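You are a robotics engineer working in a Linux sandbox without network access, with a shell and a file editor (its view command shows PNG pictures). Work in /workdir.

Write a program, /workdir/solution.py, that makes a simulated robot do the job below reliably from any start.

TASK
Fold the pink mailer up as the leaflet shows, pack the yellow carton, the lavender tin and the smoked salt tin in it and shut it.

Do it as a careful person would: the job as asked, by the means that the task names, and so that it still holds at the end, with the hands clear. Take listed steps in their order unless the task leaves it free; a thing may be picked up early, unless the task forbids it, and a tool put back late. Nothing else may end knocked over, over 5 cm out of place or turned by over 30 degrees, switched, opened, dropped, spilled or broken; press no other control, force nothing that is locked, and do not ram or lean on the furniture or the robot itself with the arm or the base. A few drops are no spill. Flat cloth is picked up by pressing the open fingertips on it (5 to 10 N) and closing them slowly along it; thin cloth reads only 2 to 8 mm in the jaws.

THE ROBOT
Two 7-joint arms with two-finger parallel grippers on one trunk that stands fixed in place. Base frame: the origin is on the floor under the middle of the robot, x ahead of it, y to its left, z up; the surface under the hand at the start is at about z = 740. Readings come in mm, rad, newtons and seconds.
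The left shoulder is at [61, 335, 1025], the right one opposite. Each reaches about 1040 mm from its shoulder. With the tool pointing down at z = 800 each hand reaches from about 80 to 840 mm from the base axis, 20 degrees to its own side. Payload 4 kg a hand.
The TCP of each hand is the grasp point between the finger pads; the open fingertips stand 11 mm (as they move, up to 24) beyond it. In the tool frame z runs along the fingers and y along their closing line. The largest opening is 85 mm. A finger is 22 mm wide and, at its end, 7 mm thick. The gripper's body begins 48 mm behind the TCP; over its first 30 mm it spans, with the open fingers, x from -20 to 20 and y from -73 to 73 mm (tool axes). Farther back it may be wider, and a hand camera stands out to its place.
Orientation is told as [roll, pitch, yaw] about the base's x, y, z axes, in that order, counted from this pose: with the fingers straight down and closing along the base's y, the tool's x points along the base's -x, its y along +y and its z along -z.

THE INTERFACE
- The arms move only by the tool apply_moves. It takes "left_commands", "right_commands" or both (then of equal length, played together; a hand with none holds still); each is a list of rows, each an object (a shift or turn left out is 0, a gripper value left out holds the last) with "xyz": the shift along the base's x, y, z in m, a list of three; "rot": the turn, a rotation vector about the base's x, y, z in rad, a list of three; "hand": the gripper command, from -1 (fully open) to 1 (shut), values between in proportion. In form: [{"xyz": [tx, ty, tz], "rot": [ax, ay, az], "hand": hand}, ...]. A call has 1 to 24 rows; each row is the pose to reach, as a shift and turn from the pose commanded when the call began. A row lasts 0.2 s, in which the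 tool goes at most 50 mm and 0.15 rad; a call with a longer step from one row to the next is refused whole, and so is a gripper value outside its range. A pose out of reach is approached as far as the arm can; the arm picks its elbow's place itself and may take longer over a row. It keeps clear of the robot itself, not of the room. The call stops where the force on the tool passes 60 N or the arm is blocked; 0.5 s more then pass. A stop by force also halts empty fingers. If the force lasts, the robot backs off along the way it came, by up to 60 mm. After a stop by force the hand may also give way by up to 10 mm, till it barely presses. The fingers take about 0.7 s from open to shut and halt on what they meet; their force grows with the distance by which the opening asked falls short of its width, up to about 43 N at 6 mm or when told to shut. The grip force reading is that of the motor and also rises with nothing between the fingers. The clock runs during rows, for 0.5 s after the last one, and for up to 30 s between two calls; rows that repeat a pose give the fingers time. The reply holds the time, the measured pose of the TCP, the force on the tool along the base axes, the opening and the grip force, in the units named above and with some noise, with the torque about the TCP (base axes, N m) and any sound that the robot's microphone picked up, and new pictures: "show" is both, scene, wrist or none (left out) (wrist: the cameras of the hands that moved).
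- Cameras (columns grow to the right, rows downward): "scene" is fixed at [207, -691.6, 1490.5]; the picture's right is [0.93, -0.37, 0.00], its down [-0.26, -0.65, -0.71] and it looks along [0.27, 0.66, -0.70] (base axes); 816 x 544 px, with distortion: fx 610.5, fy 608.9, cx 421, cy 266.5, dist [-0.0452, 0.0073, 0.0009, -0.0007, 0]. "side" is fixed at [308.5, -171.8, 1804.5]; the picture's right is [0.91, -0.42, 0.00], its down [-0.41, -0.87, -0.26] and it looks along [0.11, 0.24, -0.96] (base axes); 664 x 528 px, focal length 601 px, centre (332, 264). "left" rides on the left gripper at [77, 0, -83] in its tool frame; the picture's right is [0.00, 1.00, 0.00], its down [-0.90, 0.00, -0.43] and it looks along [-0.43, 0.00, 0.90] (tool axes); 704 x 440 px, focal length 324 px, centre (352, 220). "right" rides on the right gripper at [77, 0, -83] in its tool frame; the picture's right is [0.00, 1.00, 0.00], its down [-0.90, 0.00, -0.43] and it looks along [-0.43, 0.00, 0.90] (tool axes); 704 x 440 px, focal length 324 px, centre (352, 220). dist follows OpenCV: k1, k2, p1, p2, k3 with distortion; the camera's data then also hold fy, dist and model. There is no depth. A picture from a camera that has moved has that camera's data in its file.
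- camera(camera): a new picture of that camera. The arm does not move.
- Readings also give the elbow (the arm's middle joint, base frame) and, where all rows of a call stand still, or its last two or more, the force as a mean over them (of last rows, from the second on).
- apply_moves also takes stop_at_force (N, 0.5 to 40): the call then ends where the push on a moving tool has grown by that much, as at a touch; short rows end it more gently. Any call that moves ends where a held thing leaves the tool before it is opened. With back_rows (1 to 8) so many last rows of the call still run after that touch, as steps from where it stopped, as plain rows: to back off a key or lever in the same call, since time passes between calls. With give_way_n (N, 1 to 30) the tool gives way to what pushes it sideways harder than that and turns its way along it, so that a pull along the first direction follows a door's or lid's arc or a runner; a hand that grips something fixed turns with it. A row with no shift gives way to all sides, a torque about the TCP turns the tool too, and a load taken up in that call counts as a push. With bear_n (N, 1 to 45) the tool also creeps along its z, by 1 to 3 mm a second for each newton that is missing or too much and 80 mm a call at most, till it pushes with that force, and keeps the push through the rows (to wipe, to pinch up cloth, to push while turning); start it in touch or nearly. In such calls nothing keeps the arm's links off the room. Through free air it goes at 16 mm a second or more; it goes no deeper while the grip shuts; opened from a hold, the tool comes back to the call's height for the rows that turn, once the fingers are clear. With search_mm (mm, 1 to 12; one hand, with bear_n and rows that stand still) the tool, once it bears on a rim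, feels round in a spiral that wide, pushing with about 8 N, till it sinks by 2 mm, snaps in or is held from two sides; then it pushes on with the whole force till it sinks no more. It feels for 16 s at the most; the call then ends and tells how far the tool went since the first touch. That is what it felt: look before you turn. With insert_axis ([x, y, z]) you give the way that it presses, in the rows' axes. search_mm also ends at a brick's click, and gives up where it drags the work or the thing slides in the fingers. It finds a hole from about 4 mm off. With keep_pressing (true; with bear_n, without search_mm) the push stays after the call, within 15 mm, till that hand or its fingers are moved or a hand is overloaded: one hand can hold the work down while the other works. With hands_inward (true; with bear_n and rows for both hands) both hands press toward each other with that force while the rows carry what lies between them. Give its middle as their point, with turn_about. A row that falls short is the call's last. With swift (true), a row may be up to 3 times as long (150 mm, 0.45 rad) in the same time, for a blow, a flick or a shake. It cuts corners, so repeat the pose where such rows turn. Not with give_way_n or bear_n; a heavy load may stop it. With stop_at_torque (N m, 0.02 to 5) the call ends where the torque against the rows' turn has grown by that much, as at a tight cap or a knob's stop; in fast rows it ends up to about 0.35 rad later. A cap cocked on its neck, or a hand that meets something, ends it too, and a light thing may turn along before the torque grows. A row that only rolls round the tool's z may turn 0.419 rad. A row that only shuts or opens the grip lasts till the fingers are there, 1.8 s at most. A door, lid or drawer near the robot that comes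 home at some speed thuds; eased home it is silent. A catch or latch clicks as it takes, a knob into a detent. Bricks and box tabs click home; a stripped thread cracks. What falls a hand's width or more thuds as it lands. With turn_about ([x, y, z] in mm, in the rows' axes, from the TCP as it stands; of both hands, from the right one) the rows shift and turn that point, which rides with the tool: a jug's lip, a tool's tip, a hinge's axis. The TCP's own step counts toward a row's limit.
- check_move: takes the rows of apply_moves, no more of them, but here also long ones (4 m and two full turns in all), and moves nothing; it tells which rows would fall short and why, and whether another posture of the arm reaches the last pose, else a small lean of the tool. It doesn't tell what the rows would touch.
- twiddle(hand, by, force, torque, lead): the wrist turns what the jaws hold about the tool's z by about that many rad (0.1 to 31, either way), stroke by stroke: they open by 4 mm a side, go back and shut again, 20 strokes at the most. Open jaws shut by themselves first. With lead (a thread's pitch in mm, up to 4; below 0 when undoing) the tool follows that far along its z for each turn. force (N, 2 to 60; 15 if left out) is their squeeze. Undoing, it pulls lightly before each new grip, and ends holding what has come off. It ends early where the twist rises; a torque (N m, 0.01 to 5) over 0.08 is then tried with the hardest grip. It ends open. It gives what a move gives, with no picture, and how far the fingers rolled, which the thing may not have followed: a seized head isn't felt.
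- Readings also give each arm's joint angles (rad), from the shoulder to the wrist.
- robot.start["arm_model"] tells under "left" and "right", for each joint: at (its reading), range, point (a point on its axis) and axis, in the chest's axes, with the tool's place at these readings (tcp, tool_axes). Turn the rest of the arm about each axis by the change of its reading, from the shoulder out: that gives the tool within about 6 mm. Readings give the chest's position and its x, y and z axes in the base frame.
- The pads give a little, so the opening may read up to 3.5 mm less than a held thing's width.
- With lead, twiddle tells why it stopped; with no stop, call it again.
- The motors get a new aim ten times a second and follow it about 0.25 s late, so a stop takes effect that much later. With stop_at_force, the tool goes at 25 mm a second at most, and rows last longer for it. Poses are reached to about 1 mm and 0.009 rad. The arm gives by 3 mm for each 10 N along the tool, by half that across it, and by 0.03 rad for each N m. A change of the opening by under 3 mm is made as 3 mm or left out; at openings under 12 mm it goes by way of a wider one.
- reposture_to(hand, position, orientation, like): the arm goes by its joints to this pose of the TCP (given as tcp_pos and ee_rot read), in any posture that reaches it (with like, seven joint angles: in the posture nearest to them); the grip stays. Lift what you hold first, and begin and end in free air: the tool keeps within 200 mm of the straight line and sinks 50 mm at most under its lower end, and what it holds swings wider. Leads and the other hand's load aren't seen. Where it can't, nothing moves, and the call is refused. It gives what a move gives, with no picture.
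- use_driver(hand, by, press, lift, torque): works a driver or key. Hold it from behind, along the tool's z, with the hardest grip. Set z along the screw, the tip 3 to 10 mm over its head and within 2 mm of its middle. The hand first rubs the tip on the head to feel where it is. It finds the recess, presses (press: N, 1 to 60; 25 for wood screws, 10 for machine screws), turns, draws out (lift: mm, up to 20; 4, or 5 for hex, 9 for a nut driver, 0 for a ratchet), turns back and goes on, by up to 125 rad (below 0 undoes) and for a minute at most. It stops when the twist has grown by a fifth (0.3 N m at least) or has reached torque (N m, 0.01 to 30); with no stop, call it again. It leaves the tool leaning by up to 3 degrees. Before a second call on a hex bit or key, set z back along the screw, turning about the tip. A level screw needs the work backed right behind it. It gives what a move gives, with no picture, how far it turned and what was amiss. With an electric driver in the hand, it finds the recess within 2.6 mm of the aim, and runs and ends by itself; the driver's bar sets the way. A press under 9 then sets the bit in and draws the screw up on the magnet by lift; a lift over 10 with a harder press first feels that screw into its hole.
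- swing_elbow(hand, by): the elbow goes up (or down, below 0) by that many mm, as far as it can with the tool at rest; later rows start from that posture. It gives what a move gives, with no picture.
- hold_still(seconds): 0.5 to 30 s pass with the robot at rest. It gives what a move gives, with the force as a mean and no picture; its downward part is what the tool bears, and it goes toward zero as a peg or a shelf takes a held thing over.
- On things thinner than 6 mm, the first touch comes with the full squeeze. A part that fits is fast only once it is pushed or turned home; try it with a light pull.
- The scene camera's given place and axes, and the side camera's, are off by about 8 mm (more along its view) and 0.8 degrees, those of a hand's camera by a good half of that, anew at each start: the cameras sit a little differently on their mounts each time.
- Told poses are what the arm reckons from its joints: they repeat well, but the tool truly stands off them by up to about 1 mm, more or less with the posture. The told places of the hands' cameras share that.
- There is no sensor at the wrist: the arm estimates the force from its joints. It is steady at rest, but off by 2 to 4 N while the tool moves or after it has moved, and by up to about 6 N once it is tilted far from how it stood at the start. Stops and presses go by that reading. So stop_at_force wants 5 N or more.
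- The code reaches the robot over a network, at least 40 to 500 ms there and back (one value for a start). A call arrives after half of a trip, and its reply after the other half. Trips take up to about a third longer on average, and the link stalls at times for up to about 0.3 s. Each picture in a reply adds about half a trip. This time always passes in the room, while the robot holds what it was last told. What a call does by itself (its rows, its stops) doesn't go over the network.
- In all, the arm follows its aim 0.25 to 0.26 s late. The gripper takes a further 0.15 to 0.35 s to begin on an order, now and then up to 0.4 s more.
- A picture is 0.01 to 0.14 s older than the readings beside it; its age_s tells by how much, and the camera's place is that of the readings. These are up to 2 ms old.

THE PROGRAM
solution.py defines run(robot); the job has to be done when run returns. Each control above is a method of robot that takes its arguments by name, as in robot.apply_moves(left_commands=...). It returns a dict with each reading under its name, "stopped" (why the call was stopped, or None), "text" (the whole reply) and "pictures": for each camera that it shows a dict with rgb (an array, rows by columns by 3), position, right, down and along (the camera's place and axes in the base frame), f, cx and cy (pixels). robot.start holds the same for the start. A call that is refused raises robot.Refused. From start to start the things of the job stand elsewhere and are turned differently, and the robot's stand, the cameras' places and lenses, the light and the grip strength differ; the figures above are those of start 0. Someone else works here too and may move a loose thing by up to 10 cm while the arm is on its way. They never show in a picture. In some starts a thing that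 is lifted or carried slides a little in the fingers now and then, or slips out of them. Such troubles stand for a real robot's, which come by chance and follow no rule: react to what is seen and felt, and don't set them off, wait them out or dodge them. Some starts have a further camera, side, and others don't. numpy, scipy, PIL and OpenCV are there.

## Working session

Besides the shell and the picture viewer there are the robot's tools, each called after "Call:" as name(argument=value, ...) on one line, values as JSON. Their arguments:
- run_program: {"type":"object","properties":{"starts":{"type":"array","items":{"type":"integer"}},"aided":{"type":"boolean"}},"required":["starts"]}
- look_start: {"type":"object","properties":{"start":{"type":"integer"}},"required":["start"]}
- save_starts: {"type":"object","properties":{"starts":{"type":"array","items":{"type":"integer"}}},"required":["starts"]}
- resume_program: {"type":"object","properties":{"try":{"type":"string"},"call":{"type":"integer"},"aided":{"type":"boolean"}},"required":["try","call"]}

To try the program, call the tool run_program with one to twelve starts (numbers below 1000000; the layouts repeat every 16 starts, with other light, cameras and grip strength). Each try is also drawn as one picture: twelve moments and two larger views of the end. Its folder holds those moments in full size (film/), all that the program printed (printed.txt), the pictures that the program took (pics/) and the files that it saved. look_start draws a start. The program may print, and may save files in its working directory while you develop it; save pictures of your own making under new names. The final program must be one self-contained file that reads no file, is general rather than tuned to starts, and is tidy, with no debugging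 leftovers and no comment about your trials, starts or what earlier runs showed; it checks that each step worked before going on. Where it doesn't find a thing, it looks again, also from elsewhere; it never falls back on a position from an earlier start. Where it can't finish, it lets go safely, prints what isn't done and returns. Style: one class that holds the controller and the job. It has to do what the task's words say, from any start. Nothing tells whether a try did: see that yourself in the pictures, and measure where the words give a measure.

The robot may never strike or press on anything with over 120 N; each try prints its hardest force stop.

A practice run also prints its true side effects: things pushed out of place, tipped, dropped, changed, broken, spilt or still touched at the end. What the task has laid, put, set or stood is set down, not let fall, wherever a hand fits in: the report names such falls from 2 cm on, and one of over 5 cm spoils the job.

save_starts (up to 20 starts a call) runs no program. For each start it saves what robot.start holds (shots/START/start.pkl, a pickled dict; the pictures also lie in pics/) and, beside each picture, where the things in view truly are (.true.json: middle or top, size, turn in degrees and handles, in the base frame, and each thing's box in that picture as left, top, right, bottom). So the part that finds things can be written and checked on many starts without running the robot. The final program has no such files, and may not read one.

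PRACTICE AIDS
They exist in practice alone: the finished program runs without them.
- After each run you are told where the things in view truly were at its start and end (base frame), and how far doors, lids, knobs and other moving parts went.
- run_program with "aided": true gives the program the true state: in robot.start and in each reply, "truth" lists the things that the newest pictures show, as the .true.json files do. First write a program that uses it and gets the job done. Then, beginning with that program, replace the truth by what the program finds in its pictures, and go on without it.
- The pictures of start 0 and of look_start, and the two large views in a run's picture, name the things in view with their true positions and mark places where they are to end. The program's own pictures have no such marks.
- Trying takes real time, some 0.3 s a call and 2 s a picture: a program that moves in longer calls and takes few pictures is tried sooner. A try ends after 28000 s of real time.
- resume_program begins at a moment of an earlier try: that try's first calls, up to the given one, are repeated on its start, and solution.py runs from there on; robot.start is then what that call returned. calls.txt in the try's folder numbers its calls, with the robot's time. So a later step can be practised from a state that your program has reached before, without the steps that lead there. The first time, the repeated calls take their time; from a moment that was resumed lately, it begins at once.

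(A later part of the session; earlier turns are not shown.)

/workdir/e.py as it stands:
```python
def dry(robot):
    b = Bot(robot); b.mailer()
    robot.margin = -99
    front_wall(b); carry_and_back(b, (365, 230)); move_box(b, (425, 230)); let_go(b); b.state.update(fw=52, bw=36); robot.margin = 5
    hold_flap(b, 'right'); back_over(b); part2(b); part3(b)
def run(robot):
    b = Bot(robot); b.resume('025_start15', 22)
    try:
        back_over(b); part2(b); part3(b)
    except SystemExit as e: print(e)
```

```bash
cd /workdir; cut -c1-200 $(ls -d runs/* | tail -1)/printed.txt | head -46
```

```text
[23] 137 t=64 L [-9.7 18.7 40.3] [0.2 0.4 1.3] 0.0 R [180.    0.4   7.3] [ 6.5 -5.  27.1] 68.4 
      [429.0, 227.0, 742.0] -89.0 0 bw=134 fw=52 lbe=-0 llw=1 lid=1 rbe=-0 rfe=0 riw=1 rlw=0 row=-0 rwt=-1
[26] held [429.0, 227.0, 741.0] -89.0 0 bw=157 fw=52 lbe=-54 llw=1 lid=1 rbe=-54 rfe=0 riw=1 rlw=0 row=0 rwt=-1
[26]  t=70 L [-8.4 20.3 17. ] [-0.5  7.  34.3] 0.0 R [180.    0.3   7.4] [ 6.1 -4.6 26.4] 68.4 
      [429.0, 227.0, 741.0] -89.0 0 bw=157 fw=52 lbe=-54 llw=1 lid=1 rbe=-54 rfe=0 riw=1 rlw=0 row=0 rwt=-1
[27] free t=74 L [-19.9 124.7 186.6] [ 0.6 -0.5 -0.6] 0.0 R [179.4  -0.3   7.4] [ 5.3 -5.3 25.7] 68.4 
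      [427.0, 227.0, 742.0] -89.0 0 bw=89 fw=51 llw=1 lid=2 rbe=-30 rfe=0 riw=1 rlw=0 row=-0 rwt=-1 tf=1
   >> stopped in row 2 (right hand): the held thing left the tool; the commanded pose is now the measured one
[31] hold t=82 L [-179.7    0.7    7.9] [ 0.7 -1.9 34.7] 68.8 R [185.7  -0.7  65.7] [-0.7 -1.7 -2.5] 65.5 
[35] held [438.0, 228.0, 741.0] -86.0 0 bw=88 fw=153 lbe=-30 lfe=-43 liw=1 low=-0 lwt=-1 lid=1 rbe=-30 rfe=-43 row=0
[35]  t=91 L [-180.4    2.1    7.4] [-0.8  0.  33.3] 68.8 R [22.8 -5.9 24.6] [ 3.  -2.1 18.3] 0.0 
      [438.0, 228.0, 741.0] -86.0 0 bw=88 fw=153 lbe=-30 lfe=-43 liw=1 low=-0 lwt=-1 lid=1 rbe=-30 rfe=-43 row=0
[36] free t=97 L [-180.2    1.8    7.3] [-0.7 -0.8 33.8] 68.8 R [ 25.3 -95.2  90. ] [-1.3 -0.7 -1.3] 0.0 
      [437.0, 228.0, 742.0] -86.0 0 bw=87 fw=87 lbe=-30 lfe=-20 liw=1 llw=1 low=-0 lwt=-1 lid=1 rfe=-20 rlw=0
   >> stopped in row 4 (left hand): the held thing left the tool; the commanded pose is now the measured one
[40] hold t=106 L [-16.    6.5   4.2] [-2.1 -1.9 29.7] 58.9 R [ 190.  -105.7   89.8] [-0.9 -0.6 -2.2] 0.0 
[42] ear over t=113 L [-15.9   6.6   4.2] [-2.6 -1.3 30.5] 58.3 R [ 61.8 -33.1  13.1] [-0.  -0.3 -1.8] 0.0 
      [437.0, 228.0, 741.0] -86.0 0 bw=87 fw=83 lbe=-30 lfe=-20 low=1 lid=1 rbe=-30 rfe=153 riw=0 row=1 rwt=-0
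[43] ear free t=116 L [-15.9   6.6   4.2] [-2.2 -1.3 30. ] 58.3 R [159.4  -0.9  25.3] [-0.4 -2.1 -2.1] 0.0 
      [437.0, 228.0, 741.0] -86.0 0 bw=87 fw=81 lbe=-30 lfe=-20 low=1 lid=1 rbe=-30 rfe=82 riw=0 row=1 rwt=-0
[45] ear over t=124 L [-15.8   6.7   4.2] [-2.4 -1.2 30.1] 58.3 R [61.6 31.9 13.1] [ 2.8 -3.  -3.5] 0.0 
      [437.0, 228.0, 741.0] -86.0 0 bw=79 fw=81 lbe=-30 lfe=-20 low=1 rbe=154 rfe=82 riw=0 rlw=0 row=1 rwt=-0
[46] ear free t=126 L [-15.9   6.7   4.2] [-2.9 -1.4 29.8] 58.3 R [159.9  -0.1  27. ] [-0.8 -1.  -1.9] 0.0 
      [437.0, 228.0, 741.0] -86.0 0 bw=78 fw=81 lbe=-30 lfe=-20 low=1 lid=1 rbe=84 rfe=82 riw=0 row=1 rwt=-0
   >> stopped in row 3 (left hand): the held thing left the tool; the commanded pose is now the measured one
[50] hold t=133 L [-189.7  -19.1  109.7] [-0.3  0.3 -0.5] 0.0 R [15.7  6.8  4.3] [ 2.7 -3.4 14.5] 57.2 
[52] ear over t=140 L [-61.2 -32.4  12.6] [-1.6  2.5 -1.8] 0.0 R [15.5  7.   4.3] [ 2.8 -3.  14.9] 57.2 
      [437.0, 229.0, 741.0] -86.0 0 bw=78 fw=80 lbe=-30 lfe=158 liw=1 low=0 lwt=-1 lid=1 rbe=84 rfe=82 row=0
[53] ear free t=142 L [-160.2   -0.2   25. ] [-0.5  1.7 -2.6] 0.0 R [15.5  7.   4.3] [ 3.  -2.6 14.3] 57.2 
      [437.0, 229.0, 741.0] -86.0 0 bw=78 fw=80 lbe=-30 lfe=85 liw=1 low=0 lwt=-1 lid=1 rbe=84 rfe=82 row=0
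[55] ear over t=149 L [-61.2  32.3  13.3] [-0.6  1.2  0.3] 0.0 R [15.4  7.1  4.3] [ 2.5 -2.8 14.8] 57.2 
      [437.0, 229.0, 741.0] -86.0 0 bw=80 fw=80 lbe=152 lfe=85 liw=1 llw=1 low=0 lwt=-1 rbe=84 rfe=82 row=0
[56] ear free t=151 L [-159.8   -0.5   24.7] [-0.   1.  -2.1] 0.0 R [15.3  7.1  4.3] [ 2.8 -2.8 14.6] 57.2 
      [437.0, 229.0, 741.0] -86.0 0 bw=80 fw=80 lbe=82 lfe=85 liw=1 low=0 lwt=-1 lid=1 rbe=84 rfe=82 row=0
   >> stopped in row 3 (right hand): the held thing left the tool; the commanded pose is now the measured one
[59] pinch t=159 L [-158.8   -0.8   25.3] [-0.5  0.3 -2.2] 0.0 R [ 31.3 -54.2  28.2] [-0.1 -2.5 -0.9] 2.9 
[60] moved t=161 L [-229.4    0.2   69.9] [ 0.7 -0.1 -2.5] 0.0 R [ 31.  -53.9  28.2] [-0.4 -0.7 -1.5] 2.9 
      [426.0, 229.0, 742.0] -90.0 0 bw=79 fw=90 lfe=85 liw=1 low=0 lwt=-1 lid=1 rbe=84 rfe=82 row=0 rwt=-0
[61] tilted t=165 L [-239.4   -9.6   13.5] [-0.9  0.9 -1. ] 0.0 R [ 36.9 -55.1  52.8] [-0.5 -1.7 -1.2] 2.9 
      [426.0, 226.0, 764.0] -90.0 11 bw=79 fw=83 lfe=85 liw=1 low=0 lwt=-1 lid=1 rbe=84 rfe=82 row=4 rwt=2
[63] lowered t=168 L [-192.2   -9.9   13. ] [-1.5  1.9 -0.3] 0.0 R [ 30.9 -55.3  28.2] [-0.4 -2.5 -0.2] 2.9 
      [426.0, 228.0, 742.0] -90.0 0 bw=79 fw=90 lbe=82 lfe=85 liw=5 low=11 lwt=6 rbe=84 rfe=82 row=1 rwt=1
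[64] up t=171 L [-97.8  -9.6  41. ] [-1.8  2.3 -3. ] 0.0 R [ 31.1 -55.   28.6] [ 1.6 -1.  -1. ] 2.9 
      [426.0, 228.0, 742.0] -90.0 0 bw=78 fw=89 lbe=88 lfe=89 liw=1 llw=1 low=86 lwt=-0 rbe=84 rfe=82 row=0
[65] free t=174 L [-234.2   -9.7   47.4] [ 0.6  1.3 -2.7] 0.0 R [ 31.  -55.1  28.4] [ 0.6 -1.6 -1.9] 2.9 
      [426.0, 228.0, 742.0] -90.0 0 bw=78 fw=90 lfe=85 liw=1 low=41 lwt=0 lid=0 rbe=84 rfe=82 row=0 rwt=1
```

```bash
cd /workdir; ls; wc -l lib.py stages.py e.py geo.py viz.py dry.py
```

```text
dry.py
e.py
geo.py
lib.py
pics
runs
shots
solution.py
stages.py
start0
v
viz.py
  151 lib.py
  143 stages.py
   10 e.py
   58 geo.py
   43 viz.py
   52 dry.py
  457 total
```

```bash
cd /workdir; cat lib.py; cat stages.py; cat e.py
```

```text
import numpy as np, cv2, pickle
from scipy.spatial.transform import Rotation as Rot
np.set_printoptions(precision=1, suppress=True, linewidth=200)
R0 = np.diag([-1.0, 1.0, -1.0])
def unit(v):
    v = np.asarray(v, float); return v / np.linalg.norm(v)
def rz(deg): return Rot.from_euler('z', deg, degrees=True).as_matrix()
def rx(deg): return Rot.from_euler('x', deg, degrees=True).as_matrix()
def ry(deg): return Rot.from_euler('y', deg, degrees=True).as_matrix()
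def frame(z, xh):
    z = unit(z); x = unit(np.asarray(xh, float) - z * np.dot(xh, z))
    return np.column_stack([x, np.cross(z, x), z])
def tiplen(opening):
    return 10.6 - 44.0 + np.sqrt(57.5**2 - (37.0 - (85.4 - opening) / 2) ** 2)
def gcmd(opening): return float(np.clip(1 - 2 * opening / 85.0, -1, 1))
class Bot:
    def __init__(s, robot):
        s.robot = robot; s.r = robot.start; s.cmd = {}; s.T = {}; s.n = 0; s.hist = {}; s.seen = set(); s.dry = getattr(robot, 'dry', False) is True; s.state = {}; s.moving = {}; s.allow = ()
        if s.dry: robot.bot = s
        s.open = {h: (0.0 if s.r[h + '_opening'] < 4 else min(85.0, s.r[h + '_opening'])) for h in ('left', 'right')}
        s.take(s.r)
        for h in ('left', 'right'): s.sync(h)
    def take(s, r):
        s.r = r
        tr = r.get('truth')
        if tr:
            if isinstance(tr, dict): tr = tr.get('things', tr)
            s.seen = set()
            for t in tr: s.T[t['name']] = t; s.seen.add(t['name'])
    def meas(s, h):
        return np.array(s.r[h + '_tcp_pos'], float), Rot.from_euler('xyz', s.r[h + '_ee_rot']).as_matrix() @ R0
    def sync(s, h): s.cmd[h] = s.meas(h)
    def model_state(s, f):
        f = (s.part[0] + f * (s.part[1] - s.part[0]))
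        return {**s.state, **{k: np.interp(f, np.linspace(0, 1, len(v)), v) for k, v in s.moving.items()}}
    def mailer(s):
        if s.dry and hasattr(s, 'Mo'): return
        m = s.T['pink mailer']; s.Mo = np.array([m['centre'][0], m['centre'][1], 740.0]); s.MR = rz(m['yaw'])
    def W(s, tip, R, opening=0.0):
        """waypoint from a fingertip place and tool axes in the mailer frame"""
        Rw = s.MR @ R
        return (s.Mo + s.MR @ np.asarray(tip, float) - Rw[:, 2] * tiplen(opening), Rw, opening)
    def tip(s, h):
        p, R = s.meas(h); return s.MR.T @ (p + R[:, 2] * tiplen(s.r[h + '_opening']) - s.Mo)
    def force(s, h): return s.MR.T @ np.array(s.r[h + '_contact_force'])
    def angles(s):
        return ' '.join('%s=%.0f' % (''.join(w[0] for w in n.split()[2:]) if n != 'pink mailer lid' else 'lid', t['now']) for n, t in sorted(s.T.items()) if 'now' in t and n in s.seen and 'mailer' in n)
    def log(s, tag):
        if s.dry: return print('[%d] %s t=%.0f' % (s.n, tag, s.r['clock']))
        m = s.T['pink mailer']
        print('[%d] %s t=%.0f' % (s.n, tag, s.r['clock']), 'L', s.tip('left'), s.force('left'), '%.1f' % s.r['left_opening'], 'R', s.tip('right'), s.force('right'), '%.1f' % s.r['right_opening'], s.r['stopped'] or '')
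        if s.r.get('pictures'): print('     ', m['centre'], m['yaw'], m['tilt'], s.angles())
    def go(s, left=None, right=None, step=45.0, turn=0.14, show=None, hold=0, allow=(), moving=None, **opt):
        s.allow = allow.split() if allow else (); s.moving = {}
        ways = {h: (w if isinstance(w, list) else [w]) for h, w in (('left', left), ('right', right)) if w is not None}
        n = max(len(w) for w in ways.values())
        rows = {h: [] for h in ways}; cur = {h: s.cmd[h] + (s.open[h],) for h in ways}; marks = [0]
        for k in range(n):
            m = 1; nxt = {}
            for h, w in ways.items():
                nxt[h] = w[min(k, len(w) - 1)]
                m = max(m, int(np.ceil(np.linalg.norm(nxt[h][0] - cur[h][0]) / step)), int(np.ceil(Rot.from_matrix(nxt[h][1] @ cur[h][1].T).magnitude() / turn)))
            for h in ways:
                rv = Rot.from_matrix(nxt[h][1] @ cur[h][1].T).as_rotvec()
                for j in range(1, m + 1):
                    f = j / m
                    rows[h].append((cur[h][0] + f * (nxt[h][0] - cur[h][0]), Rot.from_rotvec(rv * f).as_matrix() @ cur[h][1], cur[h][2] + f * (nxt[h][2] - cur[h][2])))
                cur[h] = nxt[h]
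            marks.append(marks[-1] + m)
        for h in ways: rows[h] += [rows[h][-1]] * hold
        total = len(next(iter(rows.values())))
        for k, v in (moving or {}).items(): s.moving[k] = np.interp(np.arange(1, total + 1), marks, [s.state.get(k, 0)] + list(v))
        for a in range(0, total, 24):
            s.part = (a / max(total - 1, 1), (min(a + 24, total) - 1) / max(total - 1, 1))
            args = dict(opt)
            for h in ways:
                p0, Rc = s.cmd[h]
                args[h + '_commands'] = [dict(xyz=((p - p0) / 1000).tolist(), rot=Rot.from_matrix(R @ Rc.T).as_rotvec().tolist(), hand=gcmd(o)) for p, R, o in rows[h][a:a + 24]]
            if show and a + 24 >= total: args['show'] = show
            s.take(s.robot.apply_moves(**args)); s.n += 1
            for h in ways:
                e = rows[h][a:a + 24][-1]; s.cmd[h] = e[:2]; s.open[h] = e[2]
            s.save()
            extra = [l for l in s.r['text'].split('\n') if not l.startswith(('clock', 'left_', 'right_', 'chest', 'left joints', 'right joints', 'stops so far'))]
            if extra and any(x.strip() for x in extra): print('   >>', ' | '.join(x for x in extra if x.strip())[:300])
            for h in ways:
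                if h + ' hand out of reach' in s.r['text'] and np.linalg.norm(s.meas(h)[0] - s.cmd[h][0]) > 2.5 and np.linalg.norm(s.force(h)) < 8: s.sync(h); s.save()
            if s.r['stopped']:
                rest = {h: (ways[h] if h in ways else [s.cmd[h] + (s.open[h],)]) for h in s.cmd}
                for h in s.cmd: s.sync(h)
                s.save()
                if 'left the tool' not in s.r['stopped']: raise SystemExit('stopped')
                done = a + int(s.r['stopped'].split('row ')[1].split()[0]) if 'row ' in s.r['stopped'] else a
                k = max(i for i, m in enumerate(marks[:-1]) if m <= max(done - 2, 0))
                return s.go(**{h: w[min(k, len(w) - 1):] for h, w in rest.items()}, step=step, hold=hold, show=show)
        for k, v in (moving or {}).items(): s.state[k] = v[-1]
        return s.r
    def save(s):
        if s.dry: return
        s.hist[round(s.r['clock'], 2)] = dict(cmd=dict(s.cmd), open=dict(s.open), Mo=getattr(s, 'Mo', None), MR=getattr(s, 'MR', None), n=s.n, T=dict(s.T))
        pickle.dump(s.hist, open('hist.pkl', 'wb'))
    def resume(s, name, n):
        hist = pickle.load(open('/workdir/runs/%s/hist.pkl' % name, 'rb'))
        e = [v for k, v in sorted(hist.items()) if v['n'] <= n][-1]
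        s.cmd, s.open, s.Mo, s.MR, s.n = dict(e['cmd']), dict(e['open']), e['Mo'], e['MR'], n
        s.T = {**e['T'], **s.T}; s.hist = {k: v for k, v in hist.items() if v['n'] <= n}
    def cam(s, c):
        r = s.robot.camera(camera=c); s.n += 1
        s.take({**s.r, **r}); return r['pictures'][c]

def corner(R, d, opening=0.0):
    """offset from the tips' middle to the tip corner that reaches farthest along d"""
    d = np.asarray(d, float)
    sx = R[:, 0] @ d; sy = R[:, 1] @ d
    return R[:, 0] * 11.0 * (np.sign(sx) if abs(sx) > 1e-3 else 0) + R[:, 1] * (opening / 2 + 4.0) * (np.sign(sy) if abs(sy) > 1e-3 else 0)
def lean(toward, deg, cam):
    """tool axes with the wrist leaning by deg toward a level direction, the camera toward cam"""
    t = unit([toward[0], toward[1], 0]); a = np.radians(deg)
    return frame(-(t * np.sin(a) + np.array([0, 0, np.cos(a)])), [cam[0], cam[1], 0])
def ang(b, name):
    t = b.T.get('pink mailer ' + name)
    return ('%.1f' % t['now']) if t and 'pink mailer ' + name in b.seen else '?'
def swing(P, H, axis, deg):
    H = np.asarray(H, float)
    return H + Rot.from_rotvec(unit(axis) * np.radians(deg)).apply(np.asarray(P, float) - H)
def wait(b, t):
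    b.take({**b.r, **b.robot.hold_still(seconds=t)}); b.n += 1
def joints(b):
    print('     q', np.round(b.r['left_joint angles'], 2).tolist(), np.round(b.r['right_joint angles'], 2).tolist())
def look(b, tag, c='scene'):
    if b.dry: return
    b.cam(c); m = b.T['pink mailer']; print('[%d] %s' % (b.n, tag), m['centre'], m['yaw'], m['tilt'], b.angles())
def side_point(sx, alpha, kink, a, out=1.5):
    d = lambda deg: np.array([np.cos(np.radians(deg)), np.sin(np.radians(deg))])
    p = np.array([88, 1.5]) + 61 * d(alpha) + 6.5 * d(alpha + kink / 2) + a * d(alpha + kink) + out * d(alpha + kink - 90)
    return np.array([sx * p[0], 0, p[1]])
def tipverts(opening=0.0):
    return np.array([(x, sy * (opening / 2 + y), -s) for x in (-11, 11) for sy in (-1, 1) for y, s in ((4, 0), (13, 8))])
def touch(b, p, n, R, opening=0.0):
    """waypoint with the fingertip corner that leads along n at the point p"""
    v = tipverts(opening) @ R.T; d = v @ np.asarray(n, float)
    return b.W(np.asarray(p, float) - v[d > d.max() - 0.05].mean(0), R, opening)
def wall_pt(sy, X, th, r, out=1.5):
    t = np.radians(th); n = np.array([0, -sy * np.sin(t), np.cos(t)])
    return np.array([X, sy * (54 + r * np.cos(t)), 1.5 + r * np.sin(t)]) - n * out, n
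def expect(b, **kw):
    for k, (lo, hi) in kw.items(): b.state[k] = (lo + hi) / 2
    if b.dry: return
    names = {''.join(w[0] for w in n.split()[2:]) if n != 'pink mailer lid' else 'lid': t['now'] for n, t in b.T.items() if 'now' in t and 'mailer' in n}
    for k, (lo, hi) in kw.items():
        if not lo <= names[k] <= hi: raise SystemExit('unexpected %s=%.0f' % (k, names[k]))
SIDE = {'left': -1, 'right': 1}
def above(b, xy, R, z, op=0.0): return b.W([xy[0], xy[1], z] - corner(R, [0, 0, -1], op), R, op)
def press(b, h, xy, R, depth, op=0.0, **other): b.go(**{h: above(b, xy, R, -depth, op)}, **other, step=20, hold=1)
def front_wall(b):
    RL = lean([-1, 0], 30, [0, -1]); RR = lean([1, 0], 0, [0, -1]); cr = RR[:, 0] * -11
    X = 45
    b.go(left=above(b, (-20, 33), RL, 40), right=b.W([X, -124, 60] - cr, RR))
    press(b, 'left', (-20, 33), RL, 17, right=b.W([X, -124, -1] - cr, RR)); b.log('down')
    def arc(a, r, dz=0): return b.W(np.array([X, -54 - r * np.cos(np.radians(a)), dz + r * np.sin(np.radians(a))]) - cr, RR)
    b.go(left=above(b, (-20, 28), RL, -17), right=arc(0, 47, -1), step=6, hold=1); b.log('in')
    b.go(right=[arc(a, 47) for a in range(5, 46, 5)] + [arc(45, 75), arc(0, 70, 1), arc(0, 58, 1)], step=15)
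    pts = ((49, 1), (44, 10), (39, 20), (32, 28), (20, 34), (0, 36), (-20, 36), (-30, 34))
    b.go(right=[b.W(np.array([X, -54 - y, z]) - cr, RR) for y, z in pts], step=10, hold=1, show='wrist'); b.log('over')
    b.go(right=[b.W(np.array([X, -54 - y, z]) - cr, RR) for y, z in ((-20, 40), (0, 45), (22, 48), (28, 90))], step=14, show='wrist'); b.log('free')
    expect(b, fw=(60, 90))
RP = lean([1, 0], 0, [-1, 0])
def carry_and_back(b, goal):
    RL = lean([-1, 0], 30, [0, -1])
    b.go(left=[above(b, (-20, 33), RL, 40), b.W([-120, 30, 160], RL)], right=b.W([30, -64, 100], RP, 50))
    b.go(right=[b.W([30, -62, 24], RP, 50), b.W([30, -55, 24], RP, 0)], step=30, hold=3); b.log('pinch')
    b.Mo = np.array([goal[0], goal[1], 740.0]); b.MR = rz(-90)
    RH = lean([-1, 0.35], 31, [0, 1])
    b.go(right=b.W([30, -55, 25], RP, 0), left=b.W([-120, 80, 120], lean([-1, 0], 30, [1, 0])), step=30)
    b.go(left=above(b, (-45, 95), RH, 50))
    press(b, 'left', (-45, 95), RH, 14); b.log('down')
    def lift(a): return b.W(swing([30, -54, 1.5], [0, 54, 1.5], [1, 0, 0], -a) + [0, 0, 23.0], RP, 0)
    b.go(right=[lift(a) for a in range(7, 78, 7)], hold=2, show='scene'); b.log('lift')
    b.go(right=[lift(a) for a in (70, 60, 50, 42)])
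    RS = lean([1, 0], 0, [1, 0])
    b.go(left=[above(b, (-60, 100), RH, 40), above(b, (-200, 130), RH, 140)], step=40)
    b.go(right=[lift(a) for a in (35, 25, 15, 8, 3, 0)], left=[above(b, (-200, 130), RH, 140)] * 2 + [b.W([-120, 230, 190], lean([-1, 0], 10, [1, 1])), b.W([-20, 290, 150], RS)], show='scene'); b.log('flat')
    expect(b, bw=(18, 45))
    b.go(left=[lid_edge(b, RS, a) for a in range(22, 106, 7)], hold=3, show='scene'); b.log('sweep')
    b.go(left=[lid_edge(b, RS, a) for a in (95, 85, 75, 65, 55)] + [b.W([-20, 210, 230], RS)], show='scene'); b.log('free')
    expect(b, bw=(33, 70))
def lid_edge(b, R, a):
    t = np.radians(a)
    return b.W([-20, 54 + 218 * np.cos(t) + 14, 1.5 + 218 * np.sin(t) - 25], R)
def move_box(b, goal):
    b.Mo = np.array([goal[0], goal[1], 740.0]); b.MR = rz(-90)
    b.go(right=b.W([30, -54, 25], RP, 0), left=b.W([-20, 215, 230], lean([1, 0], 0, [1, 0])), step=30, allow='fw')
def let_go(b):
    b.go(right=[b.W([30, -60, 25], RP, 30), b.W([30, -70, 25], RP, 60)], step=5, hold=1)
    b.go(right=b.W([30, -70, 100], RP, 60), show='both'); b.log('let go')
def hold_flap(b, h, pre=(), **other):
    sx = SIDE[h]; R = lean([sx, 0], 30, [-sx, 0])
    b.go(**{h: list(pre) + [above(b, (sx * 195, 0), R, 90, 66), above(b, (sx * 190, 0), R, 25, 66)]}, **other)
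    b.go(**{h: above(b, (sx * 190, 0), R, -13, 66)}, step=20, hold=1, allow='liw riw'); b.log('hold')
def leave_flap(b, h):
    sx = SIDE[h]; return above(b, (sx * 195, 0), lean([sx, 0], 30, [-sx, 0]), 60, 66)
def back_over(b):
    RS = lean([1, 0], 0, [1, 0]); RB = lean([0, 1], 8, [1, 0])
    at = lambda th, r: touch(b, *wall_pt(1, -10, th, r), RB)
    edge = (26, 34, 42, 50, 58, 66, 74, 82, 90, 98); face = ((108, 195), (116, 195), (124, 195), (130, 195), (133, 150), (135, 100), (137, 56))
    b.go(left=[b.W([-20, 275, 200], RS)] + [lid_edge(b, RS, a) for a in edge] + [at(*f) for f in face], moving=dict(bw=[36] + [max(a, 36) for a in edge] + [f[0] for f in face]), allow='tf lid bw', show='scene'); b.log('137')
    b.go(left=[b.W([-10, 54 - y, z], RB) for y, z in ((41, 26), (43, 12), (44, -2))], hold=1, moving=dict(bw=[148, 158, 162]), allow='bw lid floor'); wait(b, 3); look(b, 'held'); b.log('')
    face = ((160, 47), (150, 50), (137, 54), (135, 100), (133, 150), (130, 195), (124, 195), (118, 195), (112, 195), (106, 195)); edge = (100, 95, 90, 85, 80, 75)
    b.go(left=[at(*f) for f in face] + [lid_edge(b, RS, a) for a in edge], moving=dict(bw=[f[0] for f in face] + [max(a, 88) for a in edge]), allow='tf lid bw', show='scene'); b.log('free')
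    expect(b, bw=(80, 102))
def front_over(b):
    RB = lean([0, -1], 8, [-1, 0])
    at = lambda th, r: touch(b, *wall_pt(-1, 25, th, r), RB)
    b.go(right=[b.W([170, -125, 90], RB), b.W([25, -125, 90], RB), b.W([25, -120, 30], RB), b.W([25, -90, 34], RB), at(100, 48), at(120, 52), at(135, 52)], step=30, moving=dict(fw=[52, 52, 52, 72, 100, 120, 135]), allow='fw')
    b.go(right=[at(148, 51), at(160, 47), at(172, 46)], hold=1, moving=dict(fw=[143, 150, 153], lfe=[-15, -30, -50], rfe=[-15, -30, -50]), allow='fw'); wait(b, 3); look(b, 'held', 'right'); b.log('')
    way = ((160, 47), (150, 50), (135, 52), (120, 52), (100, 50), (90, 48), (80, 48), (70, 48))
    b.go(right=[at(*w) for w in way] + [b.W([25, -95, 90], RB)], step=10, show='wrist', moving=dict(fw=[max(w[0], 88) for w in way] + [88], lfe=[-45] * 9, rfe=[-45] * 9), allow='fw'); b.log('free')
    expect(b, fw=(80, 102)); b.state.update(lbe=-45, rbe=-45)
def ears(b, h, pre=()):
    sx = SIDE[h]
    for sy in (-1, 1):
        RA = lambda a: lean([sx, sy * np.interp(a, [-30, 60], [0.0, -0.25])], 50, [0, -1]); name = h[0] + 'fb'[sy > 0] + 'e'; RE = RA(0)
        def at(a, r=33, z=13): return b.W([sx * (84.5 + r * np.cos(np.radians(a))), sy * (56 - r * np.sin(np.radians(a))), z], RA(a))
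        start = list(pre) + [b.W([sx * 165, -120, 70], RE)] if sy < 0 else []
        b.go(**{h: start + [b.W([sx * 160, sy * 118, 16], RA(-70)), at(-76, 60)]})
        arc = range(-60, 136, 15)
        b.go(**{h: [at(a, np.interp(a, [-60, -15], [44, 33])) for a in arc]}, hold=5, show='wrist', moving={name: [a + 21 for a in arc]}, allow=name); b.log('ear over')
        b.go(**{h: [at(a) for a in (115, 95, 75, 55)] + [at(45, 55, 20), b.W([sx * 160, 0, 25], RE)]}, show='wrist', moving={name: [136, 116, 96, 88, 88, 88]}, allow=name); b.log('ear free'); expect(b, **{name: (70, 106)})
def restore_back(b, h):
    sx = SIDE[h]; RE = lean([sx, 0.6], 50, [0, -1]); P = lambda x, y, z: touch(b, [sx * x, y, z], [0, -1, 0], RE)
    b.go(**{h: [P(165, 20, 30), P(165, 90, 30), P(65, 90, 36), P(65, 70, 36)]})
    b.go(**{h: [P(65, 53, 36)] * 5 + [P(65, 66, 36)]}, step=5, show='wrist', allow='bw'); b.log('back pushed')
    b.go(**{h: [P(65, 90, 36), P(175, 90, 40)]})
def floor_pose(b, h, z):
    sx = SIDE[h]; return above(b, (sx * 17, -5), lean([0, -1], 10, [0, -1]), z, 56)
def hold_floor(b, h, pre=()):
    b.go(**{h: list(pre) + [floor_pose(b, h, 110), floor_pose(b, h, 25)]})
    b.go(**{h: floor_pose(b, h, -9)}, step=20, hold=1, allow='floor'); b.log('hold')
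def aside(b, h, z=110): return b.W([SIDE[h] * 190, -20, z], lean([SIDE[h], 0], 25, [0, -1]))
RQ = lean([1, 0], 22, [-1, 0])
def repinch(b, goal):
    b.go(right=[floor_pose(b, 'right', 100), b.W([110, -70, 130], lean([1, 0], 22, [0, -1]), 50), b.W([110, -70, 130], RQ, 50), b.W([60, -60, 100], RQ, 50)], allow='floor')
    b.go(right=[b.W([32, -60, 28], RQ, 50), b.W([32, -54, 28], RQ, 0)], step=30, hold=3, allow='fw'); b.log('pinch')
    b.Mo = np.array([goal[0], goal[1], 740.0]); b.MR = rz(-90)
    b.go(right=b.W([32, -54, 28], RQ, 0), left=b.W([-230, 0, 70], lean([-1, 0], 20, [0, -1])), step=30, hold=2, allow='fw', show='both'); b.log('moved')
def side_lift(b, h, o, pivot, tilt):
    sx = SIDE[h]; R = lean([sx, 0], 55, [-sx, 0]); k = h[0]
    p0, R0_ = b.cmd[o]; Q = Rot.from_rotvec(b.MR[:, 1] * -sx * np.radians(tilt)).as_matrix(); c = b.Mo + b.MR @ [-sx * pivot, 0, 0]
    b.go(**{h: [b.W([sx * 245, -10, 70], R), b.W([sx * 240, -10, 14], R)], o: [(p0, R0_, 0), (c + Q @ (p0 - c), Q @ R0_, 0)]}, allow='fw liw low', hold=1, show='wrist'); b.log('tilted')
    b.state[k + 'ow'] = 25
    b.go(**{h: b.W([sx * 192, -10, 13], R)}, allow=k + 'iw')
    b.go(**{o: (p0, R0_, 0)}, step=12, show='both', allow='fw liw low'); b.log('lowered')
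    def at(a, r):
        t = np.radians(a); n = np.array([-sx * np.sin(t), 0, np.cos(t)])
        return b.W(np.array([sx * (88 + r * np.cos(t)), -10, 1.5 + r * np.sin(t)]) - 1.5 * n - R[:, 0] * 11, R)
    way = ((16, 100), (25, 100), (35, 100), (45, 98), (55, 92), (62, 70), (68, 48), (78, 48), (88, 48))
    b.go(**{h: [at(*w) for w in way]}, hold=2, show='wrist', moving={k + 'ow': [max(w[0], 22) for w in way]}, allow='%siw %swt %sow' % (k, k, k)); b.log('up')
    way = ((78, 48), (68, 60), (60, 95), (48, 102), (36, 105), (26, 112), (22, 150))
    b.go(**{h: [at(*w) for w in way]}, show='wrist', moving={k + 'ow': [max(w[0], 40) for w in way]}, allow='%siw %swt %sow' % (k, k, k)); b.log('free'); expect(b, **{k + 'ow': (28, 52)})
def pusher(b, sx, p, lam, op=55, off=6):
    R = lean([sx, 0], lam, [0, -1]); inward = R[:, 1] * -np.sign(R[0, 1]) * sx
    return b.W(p - inward * (op / 2 + off) + [0, -13, 0], R, op)
def side_roll(b, h):
    sx = SIDE[h]; push = lambda p, *a: pusher(b, sx, p, *a); k = h[0]; A = list(range(24, 91, 6)); K = (30, 40, 50, 60, 70, 80, 90)
    b.go(**{h: [push(np.array([sx * 235, 0, 90]), 30), push(np.array([sx * 215, 0, 45]), 30)]})
    b.go(**{h: [push(side_point(sx, a, 20, 44), 35) for a in A]}, show='wrist', moving={k + 'ow': [max(a, 40) for a in A], k + 'wt': [0, 0, 3] + [10] * (len(A) - 3), k + 'iw': [0, 0, 3] + [10] * (len(A) - 3)}, allow=k + 'iw'); b.log('90')
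    b.go(**{h: [push(side_point(sx, 90, q, 44), 35 - (q - 22) * 0.2) for q in K]}, show='wrist', moving={k + 'wt': [q / 2 for q in K], k + 'iw': [q / 2 for q in K]}, allow=k + 'iw'); b.log('k90')
def side_lock(b, h, o):
    sx = SIDE[h]; k = h[0]
    def roll(q, a, lam):
        p = side_point(sx, 90, q, a); op = (91 - sx * p[0]) / np.cos(np.radians(lam))
        return pusher(b, sx, p, lam, op, 0)
    mv = lambda K: dict(moving={k + 'wt': [q / 2 for q in K], k + 'iw': [q / 2 for q in K]}, allow='%siw %sow %swt' % (k, k, k))
    RL = lean([-sx, 0], 15, [0, -1])
    b.go(**{h: [roll(100, 42, 17), roll(110, 41, 13), roll(120, 40, 9)]}, hold=1, show='wrist', **mv((100, 110, 120))); b.log('k120')
    K = (126, 132, 138, 144, 150)
    b.go(**{h: [roll(q, 39, max(0, (140 - q) * .4)) for q in K]}, hold=1, show='wrist', **mv(K)); b.log('k150')
    K = (155, 160, 165, 170)
    b.go(**{h: [roll(q, 40, 0) for q in K]}, hold=1, show='wrist', **mv(K)); b.log('k170')
    RV = lean([1, 0], 0, [0, -1])
    b.go(**{h: [b.W([sx * 85, -13, 22], RV, 0)]}, hold=4, show='wrist', **mv([180])); b.log('shut')
    b.go(**{h: b.W([sx * 85, -13, 22], RV, 30)}, hold=3, show='wrist', **mv([180])); b.log('open')
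def part2(b):
    RF = lean([-1, 0], 30, [1, 0])
    b.go(right=leave_flap(b, 'right'), allow='riw')
    hold_flap(b, 'left', pre=[b.W([-60, 135, 200], lean([-1, 0], 5, [1, 0])), b.W([-200, 135, 160], RF, 30)])
    front_over(b); b.mailer()
    b.go(left=[leave_flap(b, 'left'), aside(b, 'left')], right=[b.W([120, -105, 100], lean([1, 0], 25, [-1, -1])), b.W([190, -105, 90], lean([1, 0], 40, [0, -1]))], allow='liw')
    hold_floor(b, 'left'); ears(b, 'right')
    b.go(left=[floor_pose(b, 'left', 110), aside(b, 'left')], right=aside(b, 'right'), allow='floor'); b.mailer()
    hold_floor(b, 'right'); ears(b, 'left'); b.mailer()
    repinch(b, (425, 230)); b.mailer()
def part3(b):
    side_lift(b, 'left', 'right', 213, 8); side_roll(b, 'left'); side_lock(b, 'left', 'right')
def dry(robot):
    b = Bot(robot); b.mailer()
    robot.margin = -99
    front_wall(b); carry_and_back(b, (365, 230)); move_box(b, (425, 230)); let_go(b); b.state.update(fw=52, bw=36); robot.margin = 5
    hold_flap(b, 'right'); back_over(b); part2(b); part3(b)
def run(robot):
    b = Bot(robot); b.resume('025_start15', 22)
    try:
        back_over(b); part2(b); part3(b)
    except SystemExit as e: print(e)
```

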